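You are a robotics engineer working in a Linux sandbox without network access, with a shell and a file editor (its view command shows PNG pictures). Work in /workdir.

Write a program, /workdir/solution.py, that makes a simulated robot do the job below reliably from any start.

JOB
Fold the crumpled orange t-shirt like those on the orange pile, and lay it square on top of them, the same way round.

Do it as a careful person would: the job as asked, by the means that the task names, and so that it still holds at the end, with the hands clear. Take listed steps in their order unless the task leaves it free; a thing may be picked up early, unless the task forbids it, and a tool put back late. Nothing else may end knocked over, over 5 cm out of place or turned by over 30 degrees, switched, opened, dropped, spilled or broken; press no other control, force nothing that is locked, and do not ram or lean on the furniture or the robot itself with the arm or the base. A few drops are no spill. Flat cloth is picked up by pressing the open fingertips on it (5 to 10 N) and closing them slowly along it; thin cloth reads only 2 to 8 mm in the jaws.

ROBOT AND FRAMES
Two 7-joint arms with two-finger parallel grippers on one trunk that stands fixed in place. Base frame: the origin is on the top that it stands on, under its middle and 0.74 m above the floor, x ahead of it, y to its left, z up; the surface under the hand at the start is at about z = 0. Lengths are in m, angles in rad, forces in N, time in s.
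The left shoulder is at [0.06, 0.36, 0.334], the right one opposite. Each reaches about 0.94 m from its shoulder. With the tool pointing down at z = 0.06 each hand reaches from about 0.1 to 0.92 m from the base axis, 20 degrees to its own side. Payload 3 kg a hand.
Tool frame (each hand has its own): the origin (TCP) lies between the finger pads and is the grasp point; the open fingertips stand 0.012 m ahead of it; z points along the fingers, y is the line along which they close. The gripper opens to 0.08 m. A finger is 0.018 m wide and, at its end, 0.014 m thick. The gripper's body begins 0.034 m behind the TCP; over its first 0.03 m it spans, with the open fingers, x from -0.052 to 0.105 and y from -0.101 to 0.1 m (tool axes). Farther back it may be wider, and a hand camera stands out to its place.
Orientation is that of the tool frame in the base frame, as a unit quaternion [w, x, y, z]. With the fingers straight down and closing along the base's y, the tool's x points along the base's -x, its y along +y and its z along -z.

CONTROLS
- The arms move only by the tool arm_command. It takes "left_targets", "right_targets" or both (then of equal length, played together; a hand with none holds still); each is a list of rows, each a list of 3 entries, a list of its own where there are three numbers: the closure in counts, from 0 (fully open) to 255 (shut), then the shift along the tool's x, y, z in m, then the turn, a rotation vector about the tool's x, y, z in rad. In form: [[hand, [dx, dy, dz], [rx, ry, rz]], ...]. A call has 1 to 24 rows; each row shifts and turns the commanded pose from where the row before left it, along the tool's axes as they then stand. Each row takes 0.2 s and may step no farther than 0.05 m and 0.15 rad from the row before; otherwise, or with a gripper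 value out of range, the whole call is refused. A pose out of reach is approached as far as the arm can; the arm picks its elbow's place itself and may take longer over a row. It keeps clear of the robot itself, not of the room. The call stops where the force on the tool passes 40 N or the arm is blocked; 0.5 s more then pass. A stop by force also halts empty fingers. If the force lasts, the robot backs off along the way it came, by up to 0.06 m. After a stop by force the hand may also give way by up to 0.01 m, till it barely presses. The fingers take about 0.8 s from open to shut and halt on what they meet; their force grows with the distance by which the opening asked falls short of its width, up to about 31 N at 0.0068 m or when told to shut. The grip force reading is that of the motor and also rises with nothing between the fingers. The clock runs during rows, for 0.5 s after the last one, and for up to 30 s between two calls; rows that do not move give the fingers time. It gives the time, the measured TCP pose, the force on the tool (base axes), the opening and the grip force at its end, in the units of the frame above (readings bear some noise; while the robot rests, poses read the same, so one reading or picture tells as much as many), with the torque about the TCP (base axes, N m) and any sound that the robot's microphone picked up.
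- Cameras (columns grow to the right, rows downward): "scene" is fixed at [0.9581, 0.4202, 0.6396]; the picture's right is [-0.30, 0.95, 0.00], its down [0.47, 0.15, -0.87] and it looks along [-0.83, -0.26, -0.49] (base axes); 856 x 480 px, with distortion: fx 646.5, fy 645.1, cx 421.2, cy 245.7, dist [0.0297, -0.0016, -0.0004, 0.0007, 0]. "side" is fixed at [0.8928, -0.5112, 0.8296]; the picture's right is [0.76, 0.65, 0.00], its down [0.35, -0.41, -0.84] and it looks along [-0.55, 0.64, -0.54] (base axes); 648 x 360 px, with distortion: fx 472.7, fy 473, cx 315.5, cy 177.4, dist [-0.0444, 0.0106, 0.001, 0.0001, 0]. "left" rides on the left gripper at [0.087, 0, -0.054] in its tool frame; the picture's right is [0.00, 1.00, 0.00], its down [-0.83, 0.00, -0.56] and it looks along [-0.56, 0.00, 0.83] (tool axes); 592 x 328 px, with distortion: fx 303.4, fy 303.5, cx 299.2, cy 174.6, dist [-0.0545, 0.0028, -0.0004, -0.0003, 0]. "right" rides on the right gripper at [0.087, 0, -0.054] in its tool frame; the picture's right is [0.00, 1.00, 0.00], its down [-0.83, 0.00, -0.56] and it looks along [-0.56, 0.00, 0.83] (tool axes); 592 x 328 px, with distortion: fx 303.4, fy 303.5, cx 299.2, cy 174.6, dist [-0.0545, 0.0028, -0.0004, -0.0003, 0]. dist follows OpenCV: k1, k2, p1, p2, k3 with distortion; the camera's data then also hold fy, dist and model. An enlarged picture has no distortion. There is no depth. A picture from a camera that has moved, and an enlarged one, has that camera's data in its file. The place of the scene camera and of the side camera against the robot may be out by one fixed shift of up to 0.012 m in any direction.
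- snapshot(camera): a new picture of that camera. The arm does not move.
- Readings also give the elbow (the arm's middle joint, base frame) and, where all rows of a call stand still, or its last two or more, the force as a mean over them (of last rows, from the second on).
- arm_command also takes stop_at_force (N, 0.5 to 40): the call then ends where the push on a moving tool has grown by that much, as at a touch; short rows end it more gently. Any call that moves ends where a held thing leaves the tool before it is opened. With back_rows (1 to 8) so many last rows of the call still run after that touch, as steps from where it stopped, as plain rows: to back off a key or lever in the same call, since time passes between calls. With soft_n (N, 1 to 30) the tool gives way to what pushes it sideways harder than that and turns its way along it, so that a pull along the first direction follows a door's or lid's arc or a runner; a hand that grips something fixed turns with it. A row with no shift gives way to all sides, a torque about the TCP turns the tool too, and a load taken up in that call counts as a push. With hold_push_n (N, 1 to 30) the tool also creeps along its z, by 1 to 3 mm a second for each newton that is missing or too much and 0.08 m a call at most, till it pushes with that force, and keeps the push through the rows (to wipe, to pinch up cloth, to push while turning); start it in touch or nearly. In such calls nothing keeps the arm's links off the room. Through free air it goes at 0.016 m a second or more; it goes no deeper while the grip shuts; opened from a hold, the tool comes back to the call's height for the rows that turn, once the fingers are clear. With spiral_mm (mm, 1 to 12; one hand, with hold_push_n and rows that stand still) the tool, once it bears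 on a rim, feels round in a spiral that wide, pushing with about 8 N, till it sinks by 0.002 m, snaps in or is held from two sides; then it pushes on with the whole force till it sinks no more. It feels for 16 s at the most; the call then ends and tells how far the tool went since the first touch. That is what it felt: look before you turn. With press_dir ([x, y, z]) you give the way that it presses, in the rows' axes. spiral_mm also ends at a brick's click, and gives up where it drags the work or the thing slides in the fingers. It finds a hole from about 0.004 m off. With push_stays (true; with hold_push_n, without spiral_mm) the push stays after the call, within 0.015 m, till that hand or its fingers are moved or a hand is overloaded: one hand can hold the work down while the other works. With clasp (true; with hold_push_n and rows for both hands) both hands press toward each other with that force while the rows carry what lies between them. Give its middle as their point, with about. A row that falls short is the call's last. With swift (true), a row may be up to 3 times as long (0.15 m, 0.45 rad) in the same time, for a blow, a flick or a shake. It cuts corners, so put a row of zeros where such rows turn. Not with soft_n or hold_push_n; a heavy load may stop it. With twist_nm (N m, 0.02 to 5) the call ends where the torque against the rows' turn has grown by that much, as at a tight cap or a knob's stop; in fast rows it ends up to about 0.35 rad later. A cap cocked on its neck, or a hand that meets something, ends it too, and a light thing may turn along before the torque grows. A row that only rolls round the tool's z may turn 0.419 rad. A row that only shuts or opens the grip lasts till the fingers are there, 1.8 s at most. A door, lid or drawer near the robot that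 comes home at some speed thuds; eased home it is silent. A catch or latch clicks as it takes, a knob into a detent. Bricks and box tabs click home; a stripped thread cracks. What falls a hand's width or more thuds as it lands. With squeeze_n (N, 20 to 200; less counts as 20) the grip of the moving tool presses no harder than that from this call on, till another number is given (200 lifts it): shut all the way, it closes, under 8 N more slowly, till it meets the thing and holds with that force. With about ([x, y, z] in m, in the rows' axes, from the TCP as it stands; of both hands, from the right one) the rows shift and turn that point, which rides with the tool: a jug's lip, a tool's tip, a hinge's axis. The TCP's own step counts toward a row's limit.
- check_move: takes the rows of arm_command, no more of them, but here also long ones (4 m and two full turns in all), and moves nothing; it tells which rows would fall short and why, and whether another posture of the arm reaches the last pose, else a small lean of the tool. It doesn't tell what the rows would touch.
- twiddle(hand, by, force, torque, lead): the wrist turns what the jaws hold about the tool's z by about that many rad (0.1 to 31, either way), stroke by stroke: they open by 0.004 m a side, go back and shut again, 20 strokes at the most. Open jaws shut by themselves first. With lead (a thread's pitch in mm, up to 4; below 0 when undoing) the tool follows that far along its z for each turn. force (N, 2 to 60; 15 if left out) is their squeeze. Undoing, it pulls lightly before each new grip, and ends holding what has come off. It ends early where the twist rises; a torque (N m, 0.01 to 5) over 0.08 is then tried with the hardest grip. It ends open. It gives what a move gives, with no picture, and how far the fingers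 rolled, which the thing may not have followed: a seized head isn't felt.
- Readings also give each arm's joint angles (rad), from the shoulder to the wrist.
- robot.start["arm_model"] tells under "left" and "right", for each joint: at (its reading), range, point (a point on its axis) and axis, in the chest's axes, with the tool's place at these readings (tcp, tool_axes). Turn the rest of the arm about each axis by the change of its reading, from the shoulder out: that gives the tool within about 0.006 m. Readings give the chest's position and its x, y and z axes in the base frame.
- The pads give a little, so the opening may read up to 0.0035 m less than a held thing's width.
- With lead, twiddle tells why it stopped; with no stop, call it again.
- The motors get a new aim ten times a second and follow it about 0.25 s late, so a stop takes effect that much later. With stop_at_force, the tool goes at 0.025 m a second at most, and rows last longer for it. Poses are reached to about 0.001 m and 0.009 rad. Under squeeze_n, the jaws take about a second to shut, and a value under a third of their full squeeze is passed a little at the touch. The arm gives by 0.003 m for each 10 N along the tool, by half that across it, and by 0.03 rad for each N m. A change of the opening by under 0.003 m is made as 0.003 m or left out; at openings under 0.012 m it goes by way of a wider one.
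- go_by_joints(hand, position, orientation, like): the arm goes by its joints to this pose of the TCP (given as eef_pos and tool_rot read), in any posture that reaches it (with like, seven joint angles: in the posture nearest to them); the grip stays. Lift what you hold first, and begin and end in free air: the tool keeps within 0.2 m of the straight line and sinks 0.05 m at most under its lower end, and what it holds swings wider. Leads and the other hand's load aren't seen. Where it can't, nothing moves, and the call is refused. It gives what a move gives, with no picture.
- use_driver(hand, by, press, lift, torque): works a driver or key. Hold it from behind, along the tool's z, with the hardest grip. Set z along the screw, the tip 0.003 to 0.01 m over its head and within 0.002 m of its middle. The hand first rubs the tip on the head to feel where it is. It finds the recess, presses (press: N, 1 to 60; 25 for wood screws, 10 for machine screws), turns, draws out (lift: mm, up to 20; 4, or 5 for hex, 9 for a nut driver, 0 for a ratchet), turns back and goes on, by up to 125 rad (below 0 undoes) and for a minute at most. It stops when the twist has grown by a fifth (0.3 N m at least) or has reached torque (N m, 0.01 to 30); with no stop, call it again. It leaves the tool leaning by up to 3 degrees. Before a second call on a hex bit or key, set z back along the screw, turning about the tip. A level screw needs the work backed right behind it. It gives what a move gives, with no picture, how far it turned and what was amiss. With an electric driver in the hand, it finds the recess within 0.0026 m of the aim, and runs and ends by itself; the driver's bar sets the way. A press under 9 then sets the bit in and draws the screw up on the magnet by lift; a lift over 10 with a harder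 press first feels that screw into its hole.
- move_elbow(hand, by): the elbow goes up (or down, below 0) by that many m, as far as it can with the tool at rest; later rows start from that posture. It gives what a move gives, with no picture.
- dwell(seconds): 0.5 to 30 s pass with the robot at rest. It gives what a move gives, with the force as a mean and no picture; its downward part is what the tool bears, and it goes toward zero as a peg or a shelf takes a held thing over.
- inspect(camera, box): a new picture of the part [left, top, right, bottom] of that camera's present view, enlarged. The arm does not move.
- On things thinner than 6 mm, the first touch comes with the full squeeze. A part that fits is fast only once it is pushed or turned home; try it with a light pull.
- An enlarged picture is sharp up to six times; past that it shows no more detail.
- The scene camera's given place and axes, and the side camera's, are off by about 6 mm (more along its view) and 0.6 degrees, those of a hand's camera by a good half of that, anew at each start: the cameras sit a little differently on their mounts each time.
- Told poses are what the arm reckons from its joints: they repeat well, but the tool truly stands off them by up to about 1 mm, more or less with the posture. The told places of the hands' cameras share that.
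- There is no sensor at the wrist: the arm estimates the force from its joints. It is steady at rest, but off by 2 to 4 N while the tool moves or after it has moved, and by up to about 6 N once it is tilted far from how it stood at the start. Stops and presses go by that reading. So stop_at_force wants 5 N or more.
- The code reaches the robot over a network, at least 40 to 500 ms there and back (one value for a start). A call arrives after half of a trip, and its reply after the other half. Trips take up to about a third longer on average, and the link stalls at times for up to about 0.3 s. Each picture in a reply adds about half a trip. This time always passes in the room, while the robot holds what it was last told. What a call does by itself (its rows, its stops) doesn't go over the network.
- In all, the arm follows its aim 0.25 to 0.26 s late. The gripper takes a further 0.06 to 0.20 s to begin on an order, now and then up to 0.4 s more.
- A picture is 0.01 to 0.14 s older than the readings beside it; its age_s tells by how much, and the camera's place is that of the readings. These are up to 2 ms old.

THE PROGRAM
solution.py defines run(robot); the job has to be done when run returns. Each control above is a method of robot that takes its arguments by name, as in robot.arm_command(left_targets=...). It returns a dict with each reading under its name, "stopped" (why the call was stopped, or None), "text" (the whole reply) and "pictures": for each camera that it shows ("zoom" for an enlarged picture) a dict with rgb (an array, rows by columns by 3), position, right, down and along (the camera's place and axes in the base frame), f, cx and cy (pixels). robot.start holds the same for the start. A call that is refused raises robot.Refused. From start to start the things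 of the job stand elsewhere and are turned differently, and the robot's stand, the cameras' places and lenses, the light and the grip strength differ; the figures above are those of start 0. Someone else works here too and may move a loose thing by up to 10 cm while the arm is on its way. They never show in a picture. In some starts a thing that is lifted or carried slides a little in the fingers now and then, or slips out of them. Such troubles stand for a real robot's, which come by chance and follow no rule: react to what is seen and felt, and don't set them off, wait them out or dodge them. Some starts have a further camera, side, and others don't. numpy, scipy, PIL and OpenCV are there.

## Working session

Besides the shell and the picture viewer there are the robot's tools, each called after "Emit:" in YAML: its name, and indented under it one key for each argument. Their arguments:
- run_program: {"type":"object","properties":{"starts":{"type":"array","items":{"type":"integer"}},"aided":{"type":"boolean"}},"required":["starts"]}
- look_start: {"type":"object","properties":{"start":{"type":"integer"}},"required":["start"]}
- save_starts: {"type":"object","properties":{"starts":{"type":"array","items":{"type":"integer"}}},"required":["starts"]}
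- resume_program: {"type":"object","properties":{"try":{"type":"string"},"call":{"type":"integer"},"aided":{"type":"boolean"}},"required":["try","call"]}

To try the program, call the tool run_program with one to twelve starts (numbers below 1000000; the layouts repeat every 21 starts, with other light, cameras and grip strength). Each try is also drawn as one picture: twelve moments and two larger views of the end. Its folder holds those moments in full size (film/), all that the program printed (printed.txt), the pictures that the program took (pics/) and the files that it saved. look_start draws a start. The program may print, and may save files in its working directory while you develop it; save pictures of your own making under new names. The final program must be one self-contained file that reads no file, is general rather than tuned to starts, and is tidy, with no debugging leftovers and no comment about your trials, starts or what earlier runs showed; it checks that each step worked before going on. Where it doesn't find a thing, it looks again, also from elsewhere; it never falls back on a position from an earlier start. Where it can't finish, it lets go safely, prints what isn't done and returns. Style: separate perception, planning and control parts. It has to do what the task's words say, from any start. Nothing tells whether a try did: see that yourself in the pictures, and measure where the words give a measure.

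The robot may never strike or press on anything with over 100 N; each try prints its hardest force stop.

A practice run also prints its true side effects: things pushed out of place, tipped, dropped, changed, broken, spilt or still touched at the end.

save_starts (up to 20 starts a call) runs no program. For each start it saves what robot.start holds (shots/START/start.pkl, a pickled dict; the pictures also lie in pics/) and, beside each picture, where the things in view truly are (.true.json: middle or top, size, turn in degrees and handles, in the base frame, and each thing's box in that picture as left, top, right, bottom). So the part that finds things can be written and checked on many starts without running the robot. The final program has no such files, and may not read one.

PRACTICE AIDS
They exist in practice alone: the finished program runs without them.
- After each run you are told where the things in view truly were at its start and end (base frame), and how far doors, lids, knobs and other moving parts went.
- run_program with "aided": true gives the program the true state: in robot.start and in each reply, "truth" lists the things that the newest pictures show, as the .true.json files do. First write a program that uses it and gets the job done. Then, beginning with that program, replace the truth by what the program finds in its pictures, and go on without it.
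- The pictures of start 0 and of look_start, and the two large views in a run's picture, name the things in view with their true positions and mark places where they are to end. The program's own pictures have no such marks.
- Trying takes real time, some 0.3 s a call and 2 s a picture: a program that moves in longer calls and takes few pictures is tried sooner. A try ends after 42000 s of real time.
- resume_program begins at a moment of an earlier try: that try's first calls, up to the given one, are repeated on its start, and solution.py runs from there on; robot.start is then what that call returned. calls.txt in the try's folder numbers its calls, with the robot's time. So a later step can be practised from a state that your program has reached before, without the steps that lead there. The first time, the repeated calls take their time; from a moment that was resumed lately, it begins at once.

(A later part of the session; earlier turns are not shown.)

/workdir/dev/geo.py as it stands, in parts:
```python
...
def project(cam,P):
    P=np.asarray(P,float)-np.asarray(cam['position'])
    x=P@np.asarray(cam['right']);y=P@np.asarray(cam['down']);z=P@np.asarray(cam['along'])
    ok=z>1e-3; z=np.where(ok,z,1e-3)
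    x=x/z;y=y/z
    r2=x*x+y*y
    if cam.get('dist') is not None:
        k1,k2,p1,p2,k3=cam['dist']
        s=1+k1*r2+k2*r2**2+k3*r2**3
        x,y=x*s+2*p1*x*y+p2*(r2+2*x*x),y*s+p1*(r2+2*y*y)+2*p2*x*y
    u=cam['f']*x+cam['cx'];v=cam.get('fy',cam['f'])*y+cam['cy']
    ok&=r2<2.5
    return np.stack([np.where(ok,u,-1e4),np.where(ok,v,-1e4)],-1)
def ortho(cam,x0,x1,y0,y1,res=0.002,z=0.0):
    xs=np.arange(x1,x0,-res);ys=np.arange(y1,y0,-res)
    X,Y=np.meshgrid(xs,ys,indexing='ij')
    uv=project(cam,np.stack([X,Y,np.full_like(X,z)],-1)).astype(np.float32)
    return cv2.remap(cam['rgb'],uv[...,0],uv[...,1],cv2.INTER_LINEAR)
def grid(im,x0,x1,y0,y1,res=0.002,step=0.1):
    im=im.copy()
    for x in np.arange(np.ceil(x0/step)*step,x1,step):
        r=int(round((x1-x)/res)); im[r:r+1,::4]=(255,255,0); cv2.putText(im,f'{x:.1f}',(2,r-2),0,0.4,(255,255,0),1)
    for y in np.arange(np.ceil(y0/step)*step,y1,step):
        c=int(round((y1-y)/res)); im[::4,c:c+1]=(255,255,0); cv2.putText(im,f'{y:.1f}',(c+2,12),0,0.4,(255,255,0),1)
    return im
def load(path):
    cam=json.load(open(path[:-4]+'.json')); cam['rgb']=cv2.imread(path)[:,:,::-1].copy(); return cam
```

```bash
cd /workdir; cat dev/e4.py; ls runs/005_start0 runs/005_start0/pics; cat runs/005_start0/log.txt | cut -c1-330; cat runs/005_start0/calls.txt | cut -c1-200 | head -50
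```

```text
import json
LOG=open('log.txt','w',buffering=1); DATA=[]
BASE={'left':V(0.06,0.36),'right':V(0.06,-0.36)}
def lean(yaw,az,tilt):
    """tool with the given yaw, fingers tipped by tilt towards the azimuth az"""
    a=np.radians(az); return Rot.from_rotvec(np.radians(tilt)*V(np.sin(a),-np.cos(a),0)).as_matrix()@tool(yaw)
def rows_of(A,paths):
    args={}
    for k,path in paths.items():
        p,R=A.pos(k),A.rot(k); rows=[]
        for q,Q,g in path:
            rows.append([int(g),[float(v) for v in R.T@(q-p)],[float(v) for v in Rot.from_matrix(R.T@Q).as_rotvec()]]); p,R=q,Q
        args[k+'_targets']=rows
    return args
def run(robot):
    A=Arms(robot); rs=np.random.RandomState(int(robot.start['right_eef_pos'][0]*1e4)); U=rs.uniform; t0=time.time()
    home=dict(left=(V(0.45,0.27,0.33),tool(0),0),right=(V(0.45,-0.27,0.33),tool(0),0))
    def back():
        for _ in range(3):
            A.go(home,step=0.12,swift=True)
            if all(np.linalg.norm(A.pos(k)-home[k][0])<0.005 for k in SIDES): return
            print('NOT HOME',A.pos('left'),A.pos('right'),A.state['text'][-600:],file=LOG)
    back()
    for trial in range(60):
        if time.time()-t0>840: break
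        kind='abac'[trial%4]; legs=[]
        if kind=='a':
            c=V(U(.27,.55),U(-.25,.15)); phi=U(-100,100); d=U(.1,.27); z=U(.14,.17); e=V(-np.sin(np.radians(phi)),np.cos(np.radians(phi))); goal={}; pre={}
            for k,s in zip(SIDES,(1,-1)):
                yaw=phi-90*s*rs.choice([1,1,1,0])+U(-25,25); mid=-40*s; yaw=(yaw-mid+90)%180-90+mid if abs(yaw-mid)>110 else yaw
                R=lean(yaw,phi+90-s*90+90+U(-40,40)+180*0,0)
                az=np.degrees(np.arctan2(-s*e[1],-s*e[0]))+U(-40,40); R=lean(yaw,az,rs.choice([0,15,30]))
                goal[k]=(np.r_[c+s*e*d/2,z],R,0); pre[k]=(np.r_[c+s*e*.17+V(0,.05*s),z+.05],R,0)
            legs=[{**pre,'step':0.12},{**goal,'step':0.04}]
        elif kind=='b':
            az=U(-10,100); r=U(.12,.3); e=V(np.cos(np.radians(az)),np.sin(np.radians(az))); z=rs.choice([0.03,0.03,0.28]); tilt=rs.choice([0,0,20,40]); yaw=az+rs.choice([0,0,90,-90,45,-45])
            if yaw>135: yaw-=180
            R=lean(yaw,az+180,tilt); z=max(z,0.03+0.1*np.sin(np.radians(tilt))*0.7)
            legs=[{'right':(np.r_[BASE['right']+e*.3,max(z,.14)],R,0),'step':0.12},{'right':(np.r_[BASE['right']+e*.3,z],R,0),'step':0.06},{'right':(np.r_[BASE['right']+e*r,z],R,0),'step':0.04}]
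        else:
            px,py=[(.32,.53),(.37,.48),(.37,.58),(.37,.38),(.32,.38),(.32,.48),(.32,.33),(.27,.53)][rs.randint(8)]; x,z=[(px-.09,.27),(px+.11,.14)][rs.randint(2)]
            far=py>.45; RL=lean(-90+U(-20,20),U(180,230),U(20,50)); RR=lean(90+U(-30,20),U(60,100) if far else U(100,160),U(30,55))
            legs=[dict(left=(V(.46,py+.1,.3),RL,0),right=(V(.42,py-.2,.3),RR,0),step=0.12),dict(left=(V(x,py+.095,z),RL,0),right=(V(x,py-.095,z),RR,0),step=0.04)]
        paths=A.plan(legs,0.1,0.4); rec=dict(kind=kind,paths=paths,q0={k:A.state[k+'_joint angles'] for k in SIDES})
        t=time.time()
        try: r=robot.check_move(**rows_of(A,paths)); rec['check']={k:v for k,v in r.items() if k!='pictures'}
        except robot.Refused as e: rec['check']={'text':'REFUSED '+str(e)}
        rec['check_real']=time.time()-t; c0=A.state['clock']
        A.play(paths,swift=True); rec['state']={k:v for k,v in A.state.items() if k!='pictures'}; rec['dt']=A.state['clock']-c0; DATA.append(rec)
        print('=====',trial,kind,len(next(iter(paths.values()))),'rows dt %.1f'%rec['dt'],{k:(paths[k][-1][0].round(3).tolist(),A.pos(k).round(3).tolist()) for k in paths},'\nCHECK',rec['check'],'\nTEXT',A.state['text'] if trial<8 else [l for l in A.state['text'].split('\n') if not l.startswith(('left_','right_','chest','clock'))],file=LOG)
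        if kind=='b': A.go({'right':(np.r_[BASE['right']+e*.3,max(z,.15)],)},step=0.1,swift=True)
        back(); pickle.dump(DATA,open('data.pkl','wb'))
    print('trials',len(DATA))
runs/005_start0:
calls.txt
film
film.png
log.txt
pics
printed.txt
solution.py

runs/005_start0/pics:
000_left.json
000_left.png
000_right.json
000_right.png
000_scene.json
000_scene.png
000_side.json
000_side.png
002_left.json
002_left.png
003_right.json
003_right.png
009_left.json
009_left.png
011_left.json
011_left.png
017_right.json
017_right.png
018_side.json
018_side.png
021_right.json
021_right.png
029_side.json
029_side.png
030_scene.json
030_scene.png
034_left.json
034_left.png
035_right.json
035_right.png
043_side.json
043_side.png
044_scene.json
044_scene.png
048_left.json
048_left.png
049_right.json
049_right.png
050_zoom.json
050_zoom.png
051_zoom.json
051_zoom.png
variant 0
pile [0.30162027 0.52838628] heap [0.31855557 0.17397569]
pinched t=10.1 real=249 l: p=[0.4202, 0.419, 0.4998] F=[-0.3, 0.8, 0.2] w=0.0801 r: p=[0.3138, 0.0739, 0.0143] F=[0.5, 0.5, 7.2] w=0.0071 None 
      {'top_z': 0.082, 'own_corners': [[0.282, 0.232, 0.002], [0.314, 0.163, 0.001], [0.312, 0.077, 0.003], [0.252, 0.154, 0.011]], 'lies_open': 0.16, 'neck': [0.312, 0.064, 0.001]}
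hung t=13.2 real=406 l: p=[0.4207, 0.3199, 0.4199] F=[0.7, 0.9, -0.9] w=0.0801 r: p=[0.3778, -0.0274, 0.6769] F=[0.5, 1.0, -1.2] w=0.0071 None 
      {'top_z': 0.703, 'own_corners': [[0.327, 0.025, 0.245], [0.361, -0.07, 0.329], [0.376, -0.024, 0.665], [0.352, -0.041, 0.436]], 'lies_open': 0.09, 'neck': [0.376, -0.038, 0.664]}
low 0.216
trailed t=16.5 real=568 l: p=[0.4206, 0.3199, 0.4199] F=[0.4, 0.0, -0.3] w=0.0801 r: p=[0.4216, -0.301, 0.265] F=[1.8, 2.3, -0.9] w=0.0071 None 
      {'top_z': 0.293, 'own_corners': [[0.37, -0.02, 0.005], [0.417, -0.198, 0.002], [0.42, -0.298, 0.254], [0.41, -0.301, 0.021]], 'lies_open': 0.21, 'neck': [0.42, -0.311, 0.252]}
tip [ 0.38427451 -0.02419608] [ 0.30939999 -0.95093199]
pinched t=25.7 real=918 l: p=[0.3946, -0.0451, 0.0145] F=[0.6, 0.6, 6.8] w=0.006 r: p=[0.4215, -0.3012, 0.2647] F=[0.7, 0.9, -2.2] w=0.0071 None 
      {'top_z': 0.293, 'own_corners': [[0.388, -0.018, 0.024], [0.416, -0.199, 0.002], [0.42, -0.298, 0.253], [0.395, -0.298, 0.02]], 'lies_open': 0.19, 'neck': [0.419, -0.311, 0.252]}
hung t=28.7 real=1014 l: p=[0.3831, 0.0285, 0.6756] F=[0.3, -0.6, -1.5] w=0.0049 r: p=[0.4198, -0.3202, 0.4202] F=[0.7, 1.4, -2.1] w=0.0797 None 
      {'top_z': 0.692, 'own_corners': [[0.384, 0.057, 0.686], [0.322, 0.039, 0.469], [0.41, 0.059, 0.198], [0.394, 0.061, 0.313]], 'lies_open': 0.1, 'neck': [0.336, -0.046, 0.232]}
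low 0.132
trailed t=32.4 real=1139 l: p=[0.4199, 0.2994, 0.3479] F=[0.5, 0.0, -1.3] w=0.0049 r: p=[0.4199, -0.3199, 0.4201] F=[0.6, 2.2, -0.6] w=0.0797 None 
      {'top_z': 0.364, 'own_corners': [[0.42, 0.328, 0.358], [0.366, 0.33, 0.141], [0.48, 0.102, 0.002], [0.416, 0.259, 0.001]], 'lies_open': 0.23, 'neck': [0.354, 0.069, 0.003]}
tip [0.39229268 0.02653659] [0.22985408 0.9732251 ]
pinched t=39.1 real=1312 l: p=[0.4201, 0.2993, 0.348] F=[1.0, -0.4, -1.7] w=0.0049 r: p=[0.3985, 0.0473, 0.0143] F=[1.2, 1.4, 6.8] w=0.0049 None 
      {'top_z': 0.364, 'own_corners': [[0.421, 0.328, 0.358], [0.362, 0.307, 0.139], [0.467, 0.099, 0.002], [0.416, 0.259, 0.001]], 'lies_open': 0.2, 'neck': [0.391, 0.061, 0.001]}
raised t=42.5 real=1401 l: p=[0.4997, 0.2052, 0.5605] F=[0.2, -0.4, -0.6] w=0.0049 r: p=[0.5004, -0.2026, 0.5567] F=[-0.1, 2.7, -2.5] w=0.0049 None 
      {'top_z': 0.577, 'own_corners': [[0.5, 0.234, 0.571], [0.5, 0.147, 0.338], [0.543, -0.217, 0.378], [0.453, -0.049, 0.289]], 'lies_open': 0.19, 'neck': [0.495, -0.197, 0.529]}
stretched t=46.2 real=1493 l: p=[0.4993, 0.2663, 0.5596] F=[0.2, -4.6, -1.5] w=0.0049 r: p=[0.5, -0.2637, 0.5589] F=[0.4, 4.5, -2.0] w=0.0049 stopped in row 2 (left hand): the force on the tool changed by as much as was asked; the commanded pose now lies on the row's line, as far along as the tool got 
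      {'top_z': 0.581, 'own_corners': [[0.5, 0.295, 0.57], [0.516, 0.135, 0.371], [0.515, -0.218, 0.375], [0.47, -0.019, 0.365]], 'lies_open': 0.15, 'neck': [0.496, -0.25, 0.535]}
shaken t=48.5 real=1547 l: p=[0.4997, 0.2574, 0.5599] F=[0.4, -2.4, -1.3] w=0.0049 r: p=[0.4998, -0.2582, 0.5602] F=[0.9, 1.3, -1.9] w=0.0049 None 
      {'top_z': 0.583, 'own_corners': [[0.5, 0.286, 0.57], [0.515, 0.14, 0.362], [0.509, -0.223, 0.374], [0.474, -0.026, 0.35]], 'lies_open': 0.14, 'neck': [0.495, -0.246, 0.534]}
laid t=54.8 real=1699 l: p=[0.2704, 0.2555, 0.0414] F=[2.3, -0.7, 1.1] w=0.0797 r: p=[0.2724, -0.2591, 0.0397] F=[0.4, 1.1, 0.0] w=0.0797 None 
      {'top_z': 0.04, 'own_corners': [[0.23, 0.252, 0.011], [0.444, 0.127, 0.005], [0.432, -0.238, 0.001], [0.432, -0.03, 0.001]], 'lies_open': 0.5, 'neck': [0.266, -0.254, 0.002]}
looked t=57.1 real=1728 l: p=[0.4214, 0.2008, 0.5992] F=[1.9, -0.7, 2.1] w=0.0797 r: p=[0.4203, -0.2006, 0.5995] F=[0.0, -1.5, -3.0] w=0.0799 None 
      {'top_z': 0.04, 'own_corners': [[0.23, 0.252, 0.011], [0.444, 0.127, 0.005], [0.432, -0.238, 0.002], [0.432, -0.03, 0.001]], 'lies_open': 0.5, 'neck': [0.266, -0.254, 0.002]}
pinched t=63.3 real=1742 l: p=[0.2462, 0.228, 0.17] F=[0.4, 0.2, -0.7] w=0.0797 r: p=[0.4239, 0.1447, 0.0766] F=[0.4, 1.3, -0.1] w=0.0799 None 
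      {'top_z': 0.04, 'own_corners': [[0.23, 0.252, 0.011], [0.444, 0.127, 0.005], [0.432, -0.238, 0.002], [0.432, -0.03, 0.001]], 'lies_open': 0.5, 'neck': [0.266, -0.254, 0.002]}
raised t=65.1 real=1749 l: p=[0.2576, 0.2229, 0.3407] F=[0.0, 0.2, -0.7] w=0.0 r: p=[0.4385, 0.0948, 0.3753] F=[0.1, 1.9, -1.9] w=0.0 None 
      {'top_z': 0.04, 'own_corners': [[0.23, 0.252, 0.011], [0.444, 0.127, 0.005], [0.432, -0.238, 0.002], [0.432, -0.03, 0.001]], 'lies_open': 0.5, 'neck': [0.266, -0.254, 0.002]}
stretched t=80.8 real=1791 l: p=[0.4997, 0.2253, 0.561] F=[0.5, -1.0, -1.2] w=0.0 r: p=[0.5004, -0.2266, 0.5598] F=[-0.1, 2.7, -3.0] w=0.0 None 
      {'top_z': 0.04, 'own_corners': [[0.23, 0.252, 0.011], [0.444, 0.127, 0.005], [0.432, -0.238, 0.002], [0.432, -0.03, 0.001]], 'lies_open': 0.5, 'neck': [0.266, -0.254, 0.002]}
shaken t=83.1 real=1797 l: p=[0.5001, 0.2182, 0.5596] F=[1.2, -1.2, 0.1] w=0.0 r: p=[0.5001, -0.2178, 0.561] F=[1.1, 0.4, -2.6] w=0.0 None 
      {'top_z': 0.04, 'own_corners': [[0.23, 0.252, 0.011], [0.444, 0.127, 0.005], [0.432, -0.238, 0.002], [0.432, -0.03, 0.001]], 'lies_open': 0.5, 'neck': [0.266, -0.254, 0.002]}
laid t=88.8 real=1831 l: p=[0.2003, 0.2176, 0.04] F=[2.3, 0.3, 1.9] w=0.0799 r: p=[0.1997, -0.2196, 0.0397] F=[0.1, 0.6, -1.7] w=0.0801 None 
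      {'top_z': 0.038, 'own_corners': [[0.246, 0.253, 0.004], [0.444, 0.127, 0.005], [0.432, -0.238, 0.002], [0.432, -0.03, 0.001]], 'lies_open': 0.5, 'neck': [0.266, -0.254, 0.001]}
looked t=93.0 real=1901 l: p=[0.4222, 0.2015, 0.5989] F=[3.1, 0.7, 0.3] w=0.0801 r: p=[0.4221, -0.2001, 0.5994] F=[-1.1, -0.6, -3.1] w=0.0801 None 
      {'top_z': 0.039, 'own_corners': [[0.239, 0.253, 0.006], [0.444, 0.127, 0.005], [0.432, -0.238, 0.002], [0.432, -0.03, 0.001]], 'lies_open': 0.51, 'neck': [0.266, -0.254, 0.001]}
1 2.1 s arm_command
2 2.4 s snapshot
3 2.9 s snapshot
4 5.9 s arm_command
5 10.1 s arm_command
6 13.2 s arm_command
7 13.4 s snapshot
8 16.5 s arm_command
9 16.7 s snapshot
10 19.1 s arm_command
11 25.7 s arm_command
12 28.7 s arm_command
13 29.0 s snapshot
14 29.4 s snapshot
15 32.4 s arm_command
16 32.7 s snapshot
17 35.1 s arm_command
18 39.1 s arm_command
19 42.5 s arm_command
20 46.2 s arm_command
21 48.5 s arm_command
22 48.7 s snapshot
23 49.1 s snapshot
24 54.8 s arm_command
25 57.1 s arm_command
26 57.4 s snapshot
27 57.8 s snapshot
28 61.7 s arm_command
29 63.3 s arm_command
30 65.1 s arm_command
31 80.8 s arm_command
32 83.1 s arm_command
33 83.4 s snapshot
34 83.8 s snapshot
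35 88.8 s arm_command
36 93.0 s arm_command
37 93.2 s snapshot
38 93.6 s snapshot
39 94.0 s inspect
40 94.4 s inspect
```

View /workdir/start0/pics/000_scene.png

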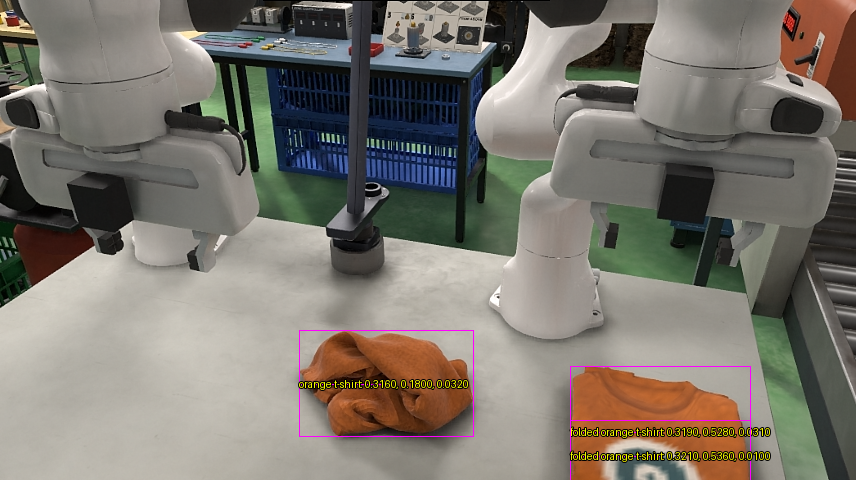

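```bash
cd /workdir; cat > dev/tops.py <<'E'
import sys,glob,os,re; sys.path.insert(0,'/workdir/dev')
import geo,cv2,numpy as np
ims=[]
for d in sys.argv[2:]:
    fs=sorted(glob.glob(d+'/pics/*_left.png'))
    for f in fs:
        n=int(os.path.basename(f)[:3]); g=f'{d}/pics/{n+1:03d}_right.png'
        if n<5 or not os.path.exists(g): continue
        a,b=geo.load(f),geo.load(g)
        if a['position'][2]<0.5: continue
        box=(0.1,0.8,-0.45,0.45)
        A,B=geo.ortho(a,*box,res=0.002),geo.ortho(b,*box,res=0.002); w=A.shape[1]//2
        im=np.hstack([A[:,:w],B[:,w:]]); im=geo.grid(im,*box); cv2.putText(im,f'{os.path.basename(d)} {n}',(120,340),0,0.5,(255,255,255),1); ims.append(im)
ims+=[ims[0]*0]*(-len(ims)%4)
cv2.imwrite(sys.argv[1],np.vstack([np.hstack(ims[i:i+4]) for i in range(0,len(ims),4)])[:,:,::-1]); print(len(ims))
E
python3 dev/tops.py /tmp/tops.png runs/005_*
```

```text
16
```

View /tmp/tops.png

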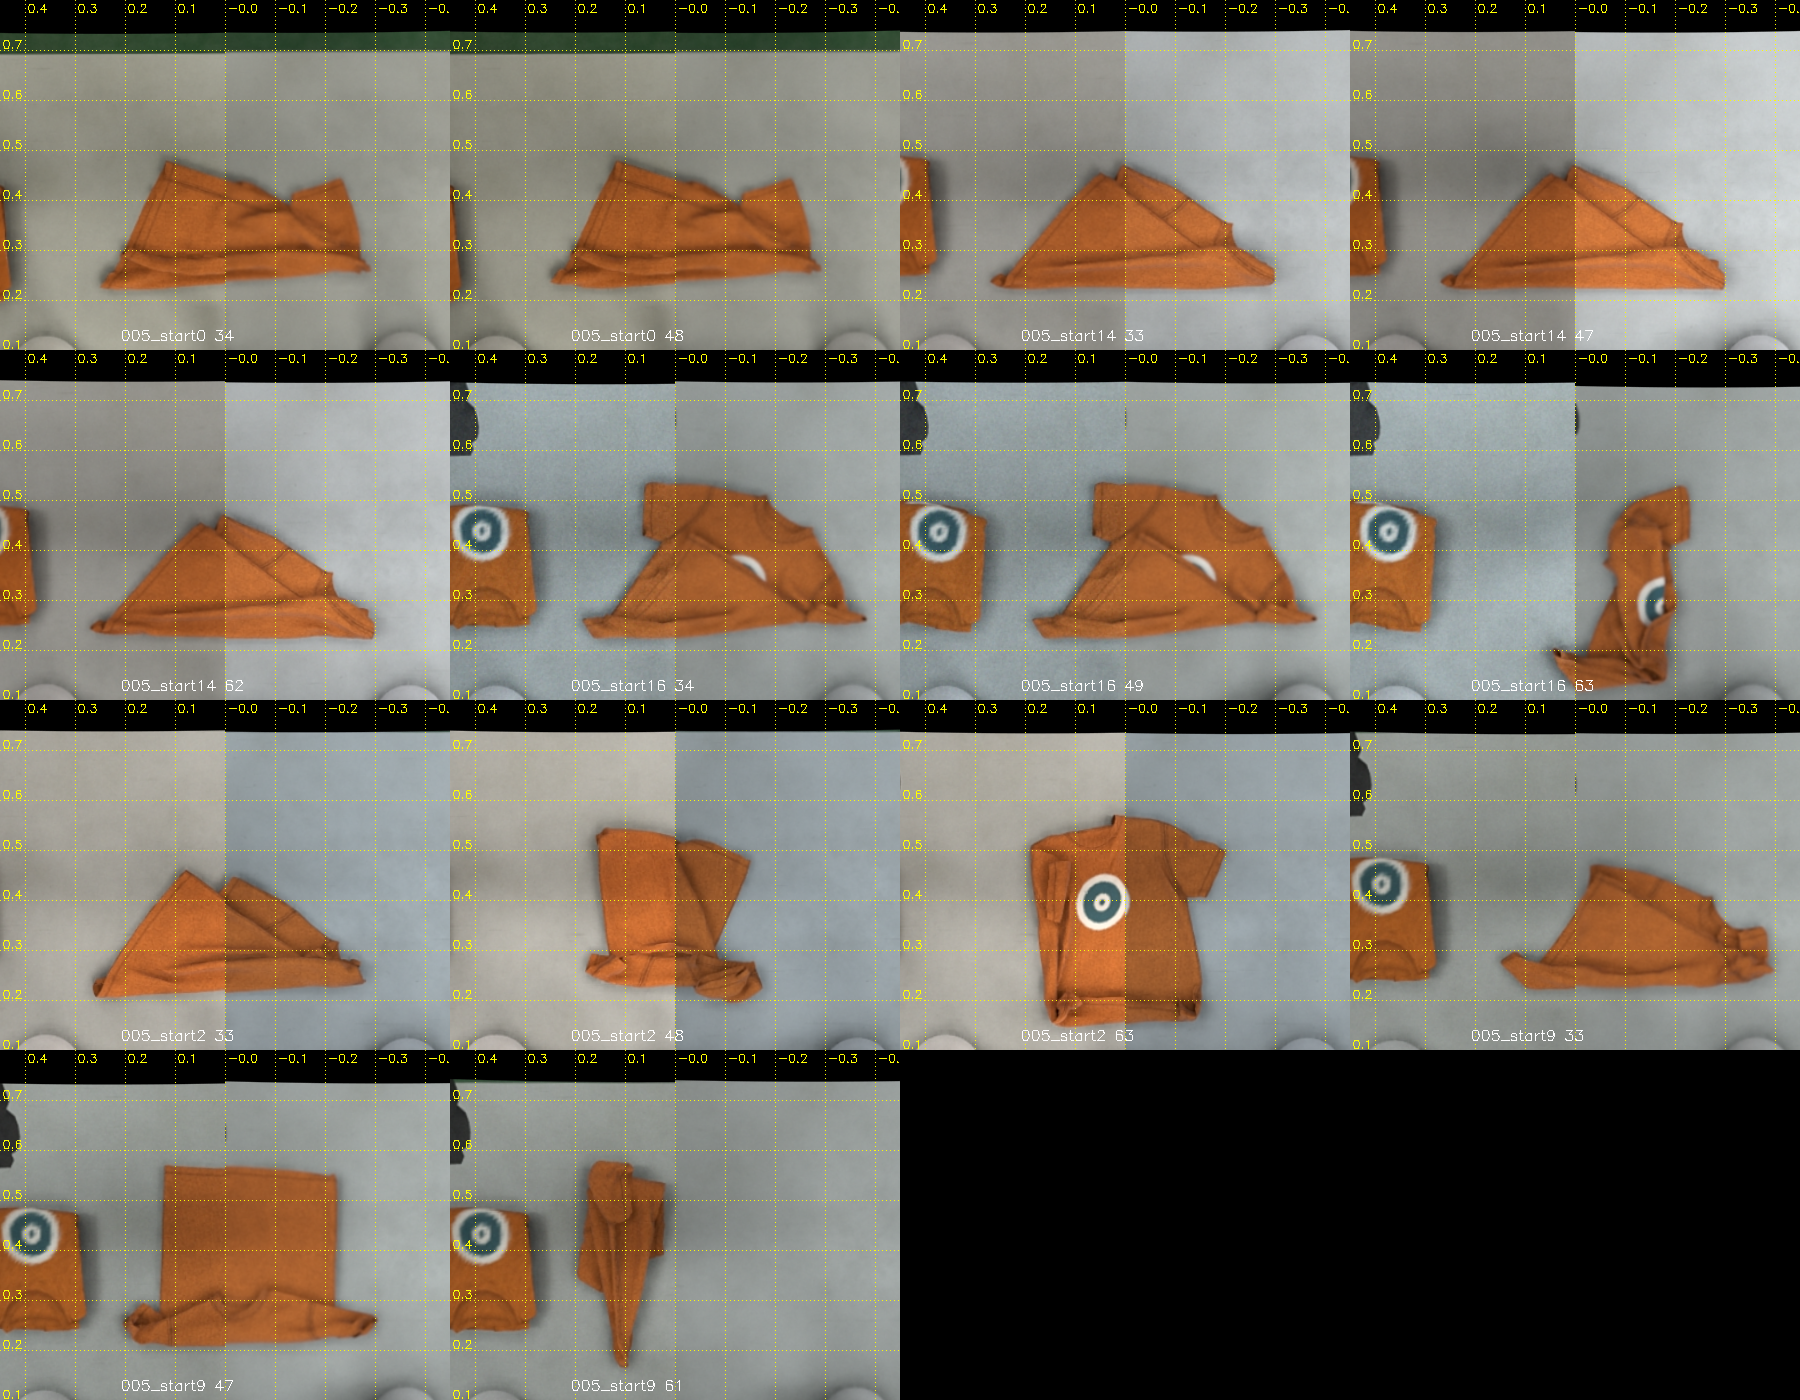

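```bash
cd /workdir; python3 - <<'E'
import pickle,numpy as np,sys
sys.path.insert(0,'dev'); import kin
np.set_printoptions(precision=3,suppress=True,linewidth=150)
s=pickle.load(open('shots/0/start.pkl','rb'))
print([k for k in s])
for side in('left','right'):
    m=s['arm_model'][side]
    for k,v in m.items(): print(side,k,np.array(v).tolist() if k!='slides' else v)
    r=np.array(s[side+'_joint angles']); q=np.array([r[0],r[1],r[2],-r[3],r[4],np.pi-r[5],r[6]+np.pi/4])
    if side=='left': q=np.array([-r[0],r[1],-r[2],-r[3],-r[4],np.pi-r[5],-r[6]+np.pi/4])
    p,R,P,Z=kin.fk(side,q); print(p,R.ravel()); print(P-[0,0,.334]); print(Z)
print({k:(v if k!='rgb' else v.shape) for k,v in s['pictures']['left'].items()})
E
cat shots/0/pics/*scene.true.json | head -c 1800; ls shots/0/pics
```

```text
['stopped', 'text', 'clock', 'left_eef_pos', 'left_tool_rot', 'left_wrist_force', 'left_moment', 'left_width', 'left_gripper_force', 'left_joint angles', 'left_elbow', 'right_eef_pos', 'right_tool_rot', 'right_wrist_force', 'right_moment', 'right_width', 'right_gripper_force', 'right_joint angles', 'right_elbow', 'chest position', 'chest axes', 'pictures', 'arm_model']
left at [-0.28414, -0.47211, -0.02007, 2.4459, -0.00995, 1.16797, -0.29706]
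left range [[-2.86234, 2.86234], [-1.72788, 1.72788], [-2.86234, 2.86234], [0.10472, 3.03687], [-2.86234, 2.86234], [-0.57596, 3.12414], [-3.64774, 2.07694]]
left point [[0.06, 0.36, 0.0], [0.06, 0.36, 0.0], [-0.078, 0.3197, 0.2815], [-0.0079, 0.3419, 0.319], [0.3605, 0.4559, 0.2443], [0.3605, 0.4559, 0.2443], [0.4446, 0.4817, 0.1373]]
left axis [[0.0, 0.0, -1.0], [-0.2803, 0.9599, 0.0], [0.4366, 0.1275, -0.8906], [-0.2973, 0.9547, -0.0091], [-0.8793, -0.2701, 0.3922], [-0.2936, 0.9559, 0.0001], [0.0001, -0.0001, 1.0]]
left slides [False, False, False, False, False, False, False]
left tcp [0.4445, 0.4817, 0.0373]
left tool_axes [[-1.0, -0.0009, 0.0001], [-0.0009, 1.0, 0.0001], [-0.0001, 0.0001, -1.0]]
[0.445 0.481 0.372] [-1.    -0.     0.001 -0.     1.     0.001 -0.001  0.001 -1.   ]
[[ 0.06   0.36   0.   ]
 [ 0.06   0.36   0.   ]
 [-0.078  0.32   0.281]
 [-0.008  0.342  0.319]
 [ 0.36   0.455  0.245]
 [ 0.36   0.455  0.245]
 [ 0.445  0.481  0.038]]
[[ 0.     0.     1.   ]
 [-0.28   0.96   0.   ]
 [-0.437 -0.128  0.89 ]
 [ 0.296 -0.955  0.009]
 [ 0.88   0.27  -0.391]
 [ 0.293 -0.956 -0.001]
 [ 0.001  0.001 -1.   ]]
right at [0.63286, 0.3262, 0.07418, 1.56277, -0.02496, 1.25315, 0.70983]
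right range [[-2.86234, 2.86234], [-1.72788, 1.72788], [-2.86234, 2.86234], [0.10472, 3.03687], [-2.86234, 2.86234], [-0.57596, 3.12414], [-3.64774, 2.07694]]
right point [[0.06, -0.36, 0.0], [0.06, -0.36, 0.0], [0.1416, -0.3001, 0.2994], [0.2009, -0.2491, 0.273], [0.4981, 0.0042, 0.2316], [0.4981, 0.0042, 0.2316], [0.5649, 0.0617, 0.1246]]
right axis [[0.0, 0.0, 1.0], [-0.5914, 0.8064, 0.0], [0.2583, 0.1895, 0.9473], [-0.6465, 0.7626, 0.0238], [0.7199, 0.62, -0.312], [-0.6526, 0.7577, 0.0], [0.0002, 0.0003, -1.0]]
right slides [False, False, False, False, False, False, False]
right tcp [0.5649, 0.0617, 0.0246]
right tool_axes [[-1.0, -0.0011, -0.0002], [-0.0011, 1.0, 0.0003], [0.0002, 0.0003, -1.0]]
[0.564 0.063 0.359] [-1.    -0.003  0.    -0.003  1.     0.002 -0.     0.002 -1.   ]
[[ 0.06  -0.36   0.   ]
 [ 0.06  -0.36   0.   ]
 [ 0.142 -0.3    0.299]
 [ 0.201 -0.249  0.273]
 [ 0.498  0.005  0.232]
 [ 0.498  0.005  0.232]
 [ 0.564  0.063  0.025]]
[[ 0.     0.     1.   ]
 [-0.592  0.806  0.   ]
 [ 0.258  0.19   0.947]
 [ 0.648 -0.761 -0.024]
 [ 0.719  0.622 -0.311]
 [ 0.654 -0.757 -0.001]
 [ 0.     0.002 -1.   ]]
{'position': array([0.358, 0.483, 0.424]), 'right': array([-0.003,  1.   , -0.001]), 'down': array([0.827, 0.003, 0.563]), 'along': array([ 0.563,  0.001, -0.827]), 'f': 303.4, 'cx': 299.2, 'cy': 174.6, 'fy': 303.5, 'dist': array([-0.054,  0.003, -0.   , -0.   ,  0.   ]), 'model': 'radial', 'age_s': 0.036, 'rgb': (328, 592, 3)}
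{"time_s": 0.0, "things": [{"name": "orange t-shirt", "centre": [0.316, 0.18, 0.032], "corners": [[0.242, 0.271, 0.014], [0.29, 0.049, 0.006], [0.408, 0.134, 0.002], [0.383, 0.262, 0.033]], "top_z": 0.086, "own_corners": [[0.282, 0.232, 0.002], [0.313, 0.163, 0.001], [0.282, 0.073, 0.007], [0.243, 0.159, 0.013]], "lies_open": 0.19, "neck": [0.279, 0.064, 0.004], "box": [299, 330, 473, 436]}, {"name": "folded orange t-shirt", "centre": [0.319, 0.528, 0.031], "size": [0.215, 0.244, 0.021], "yaw": 91.0, "tilt": 0, "foot_top_z": [0.021, 0.041], "box": [570, 366, 750, 493]}, {"name": "folded orange t-shirt", "centre": [0.321, 0.536, 0.01], "size": [0.215, 0.244, 0.021], "yaw": 89.0, "tilt": 0, "foot_top_z": [-0.002, 0.022], "box": [570, 420, 750, 493]}]}000_left.json
000_left.png
000_left.true.json
000_right.json
000_right.png
000_right.true.json
000_scene.json
000_scene.png
000_scene.true.json
000_side.json
000_side.png
000_side.true.json
```

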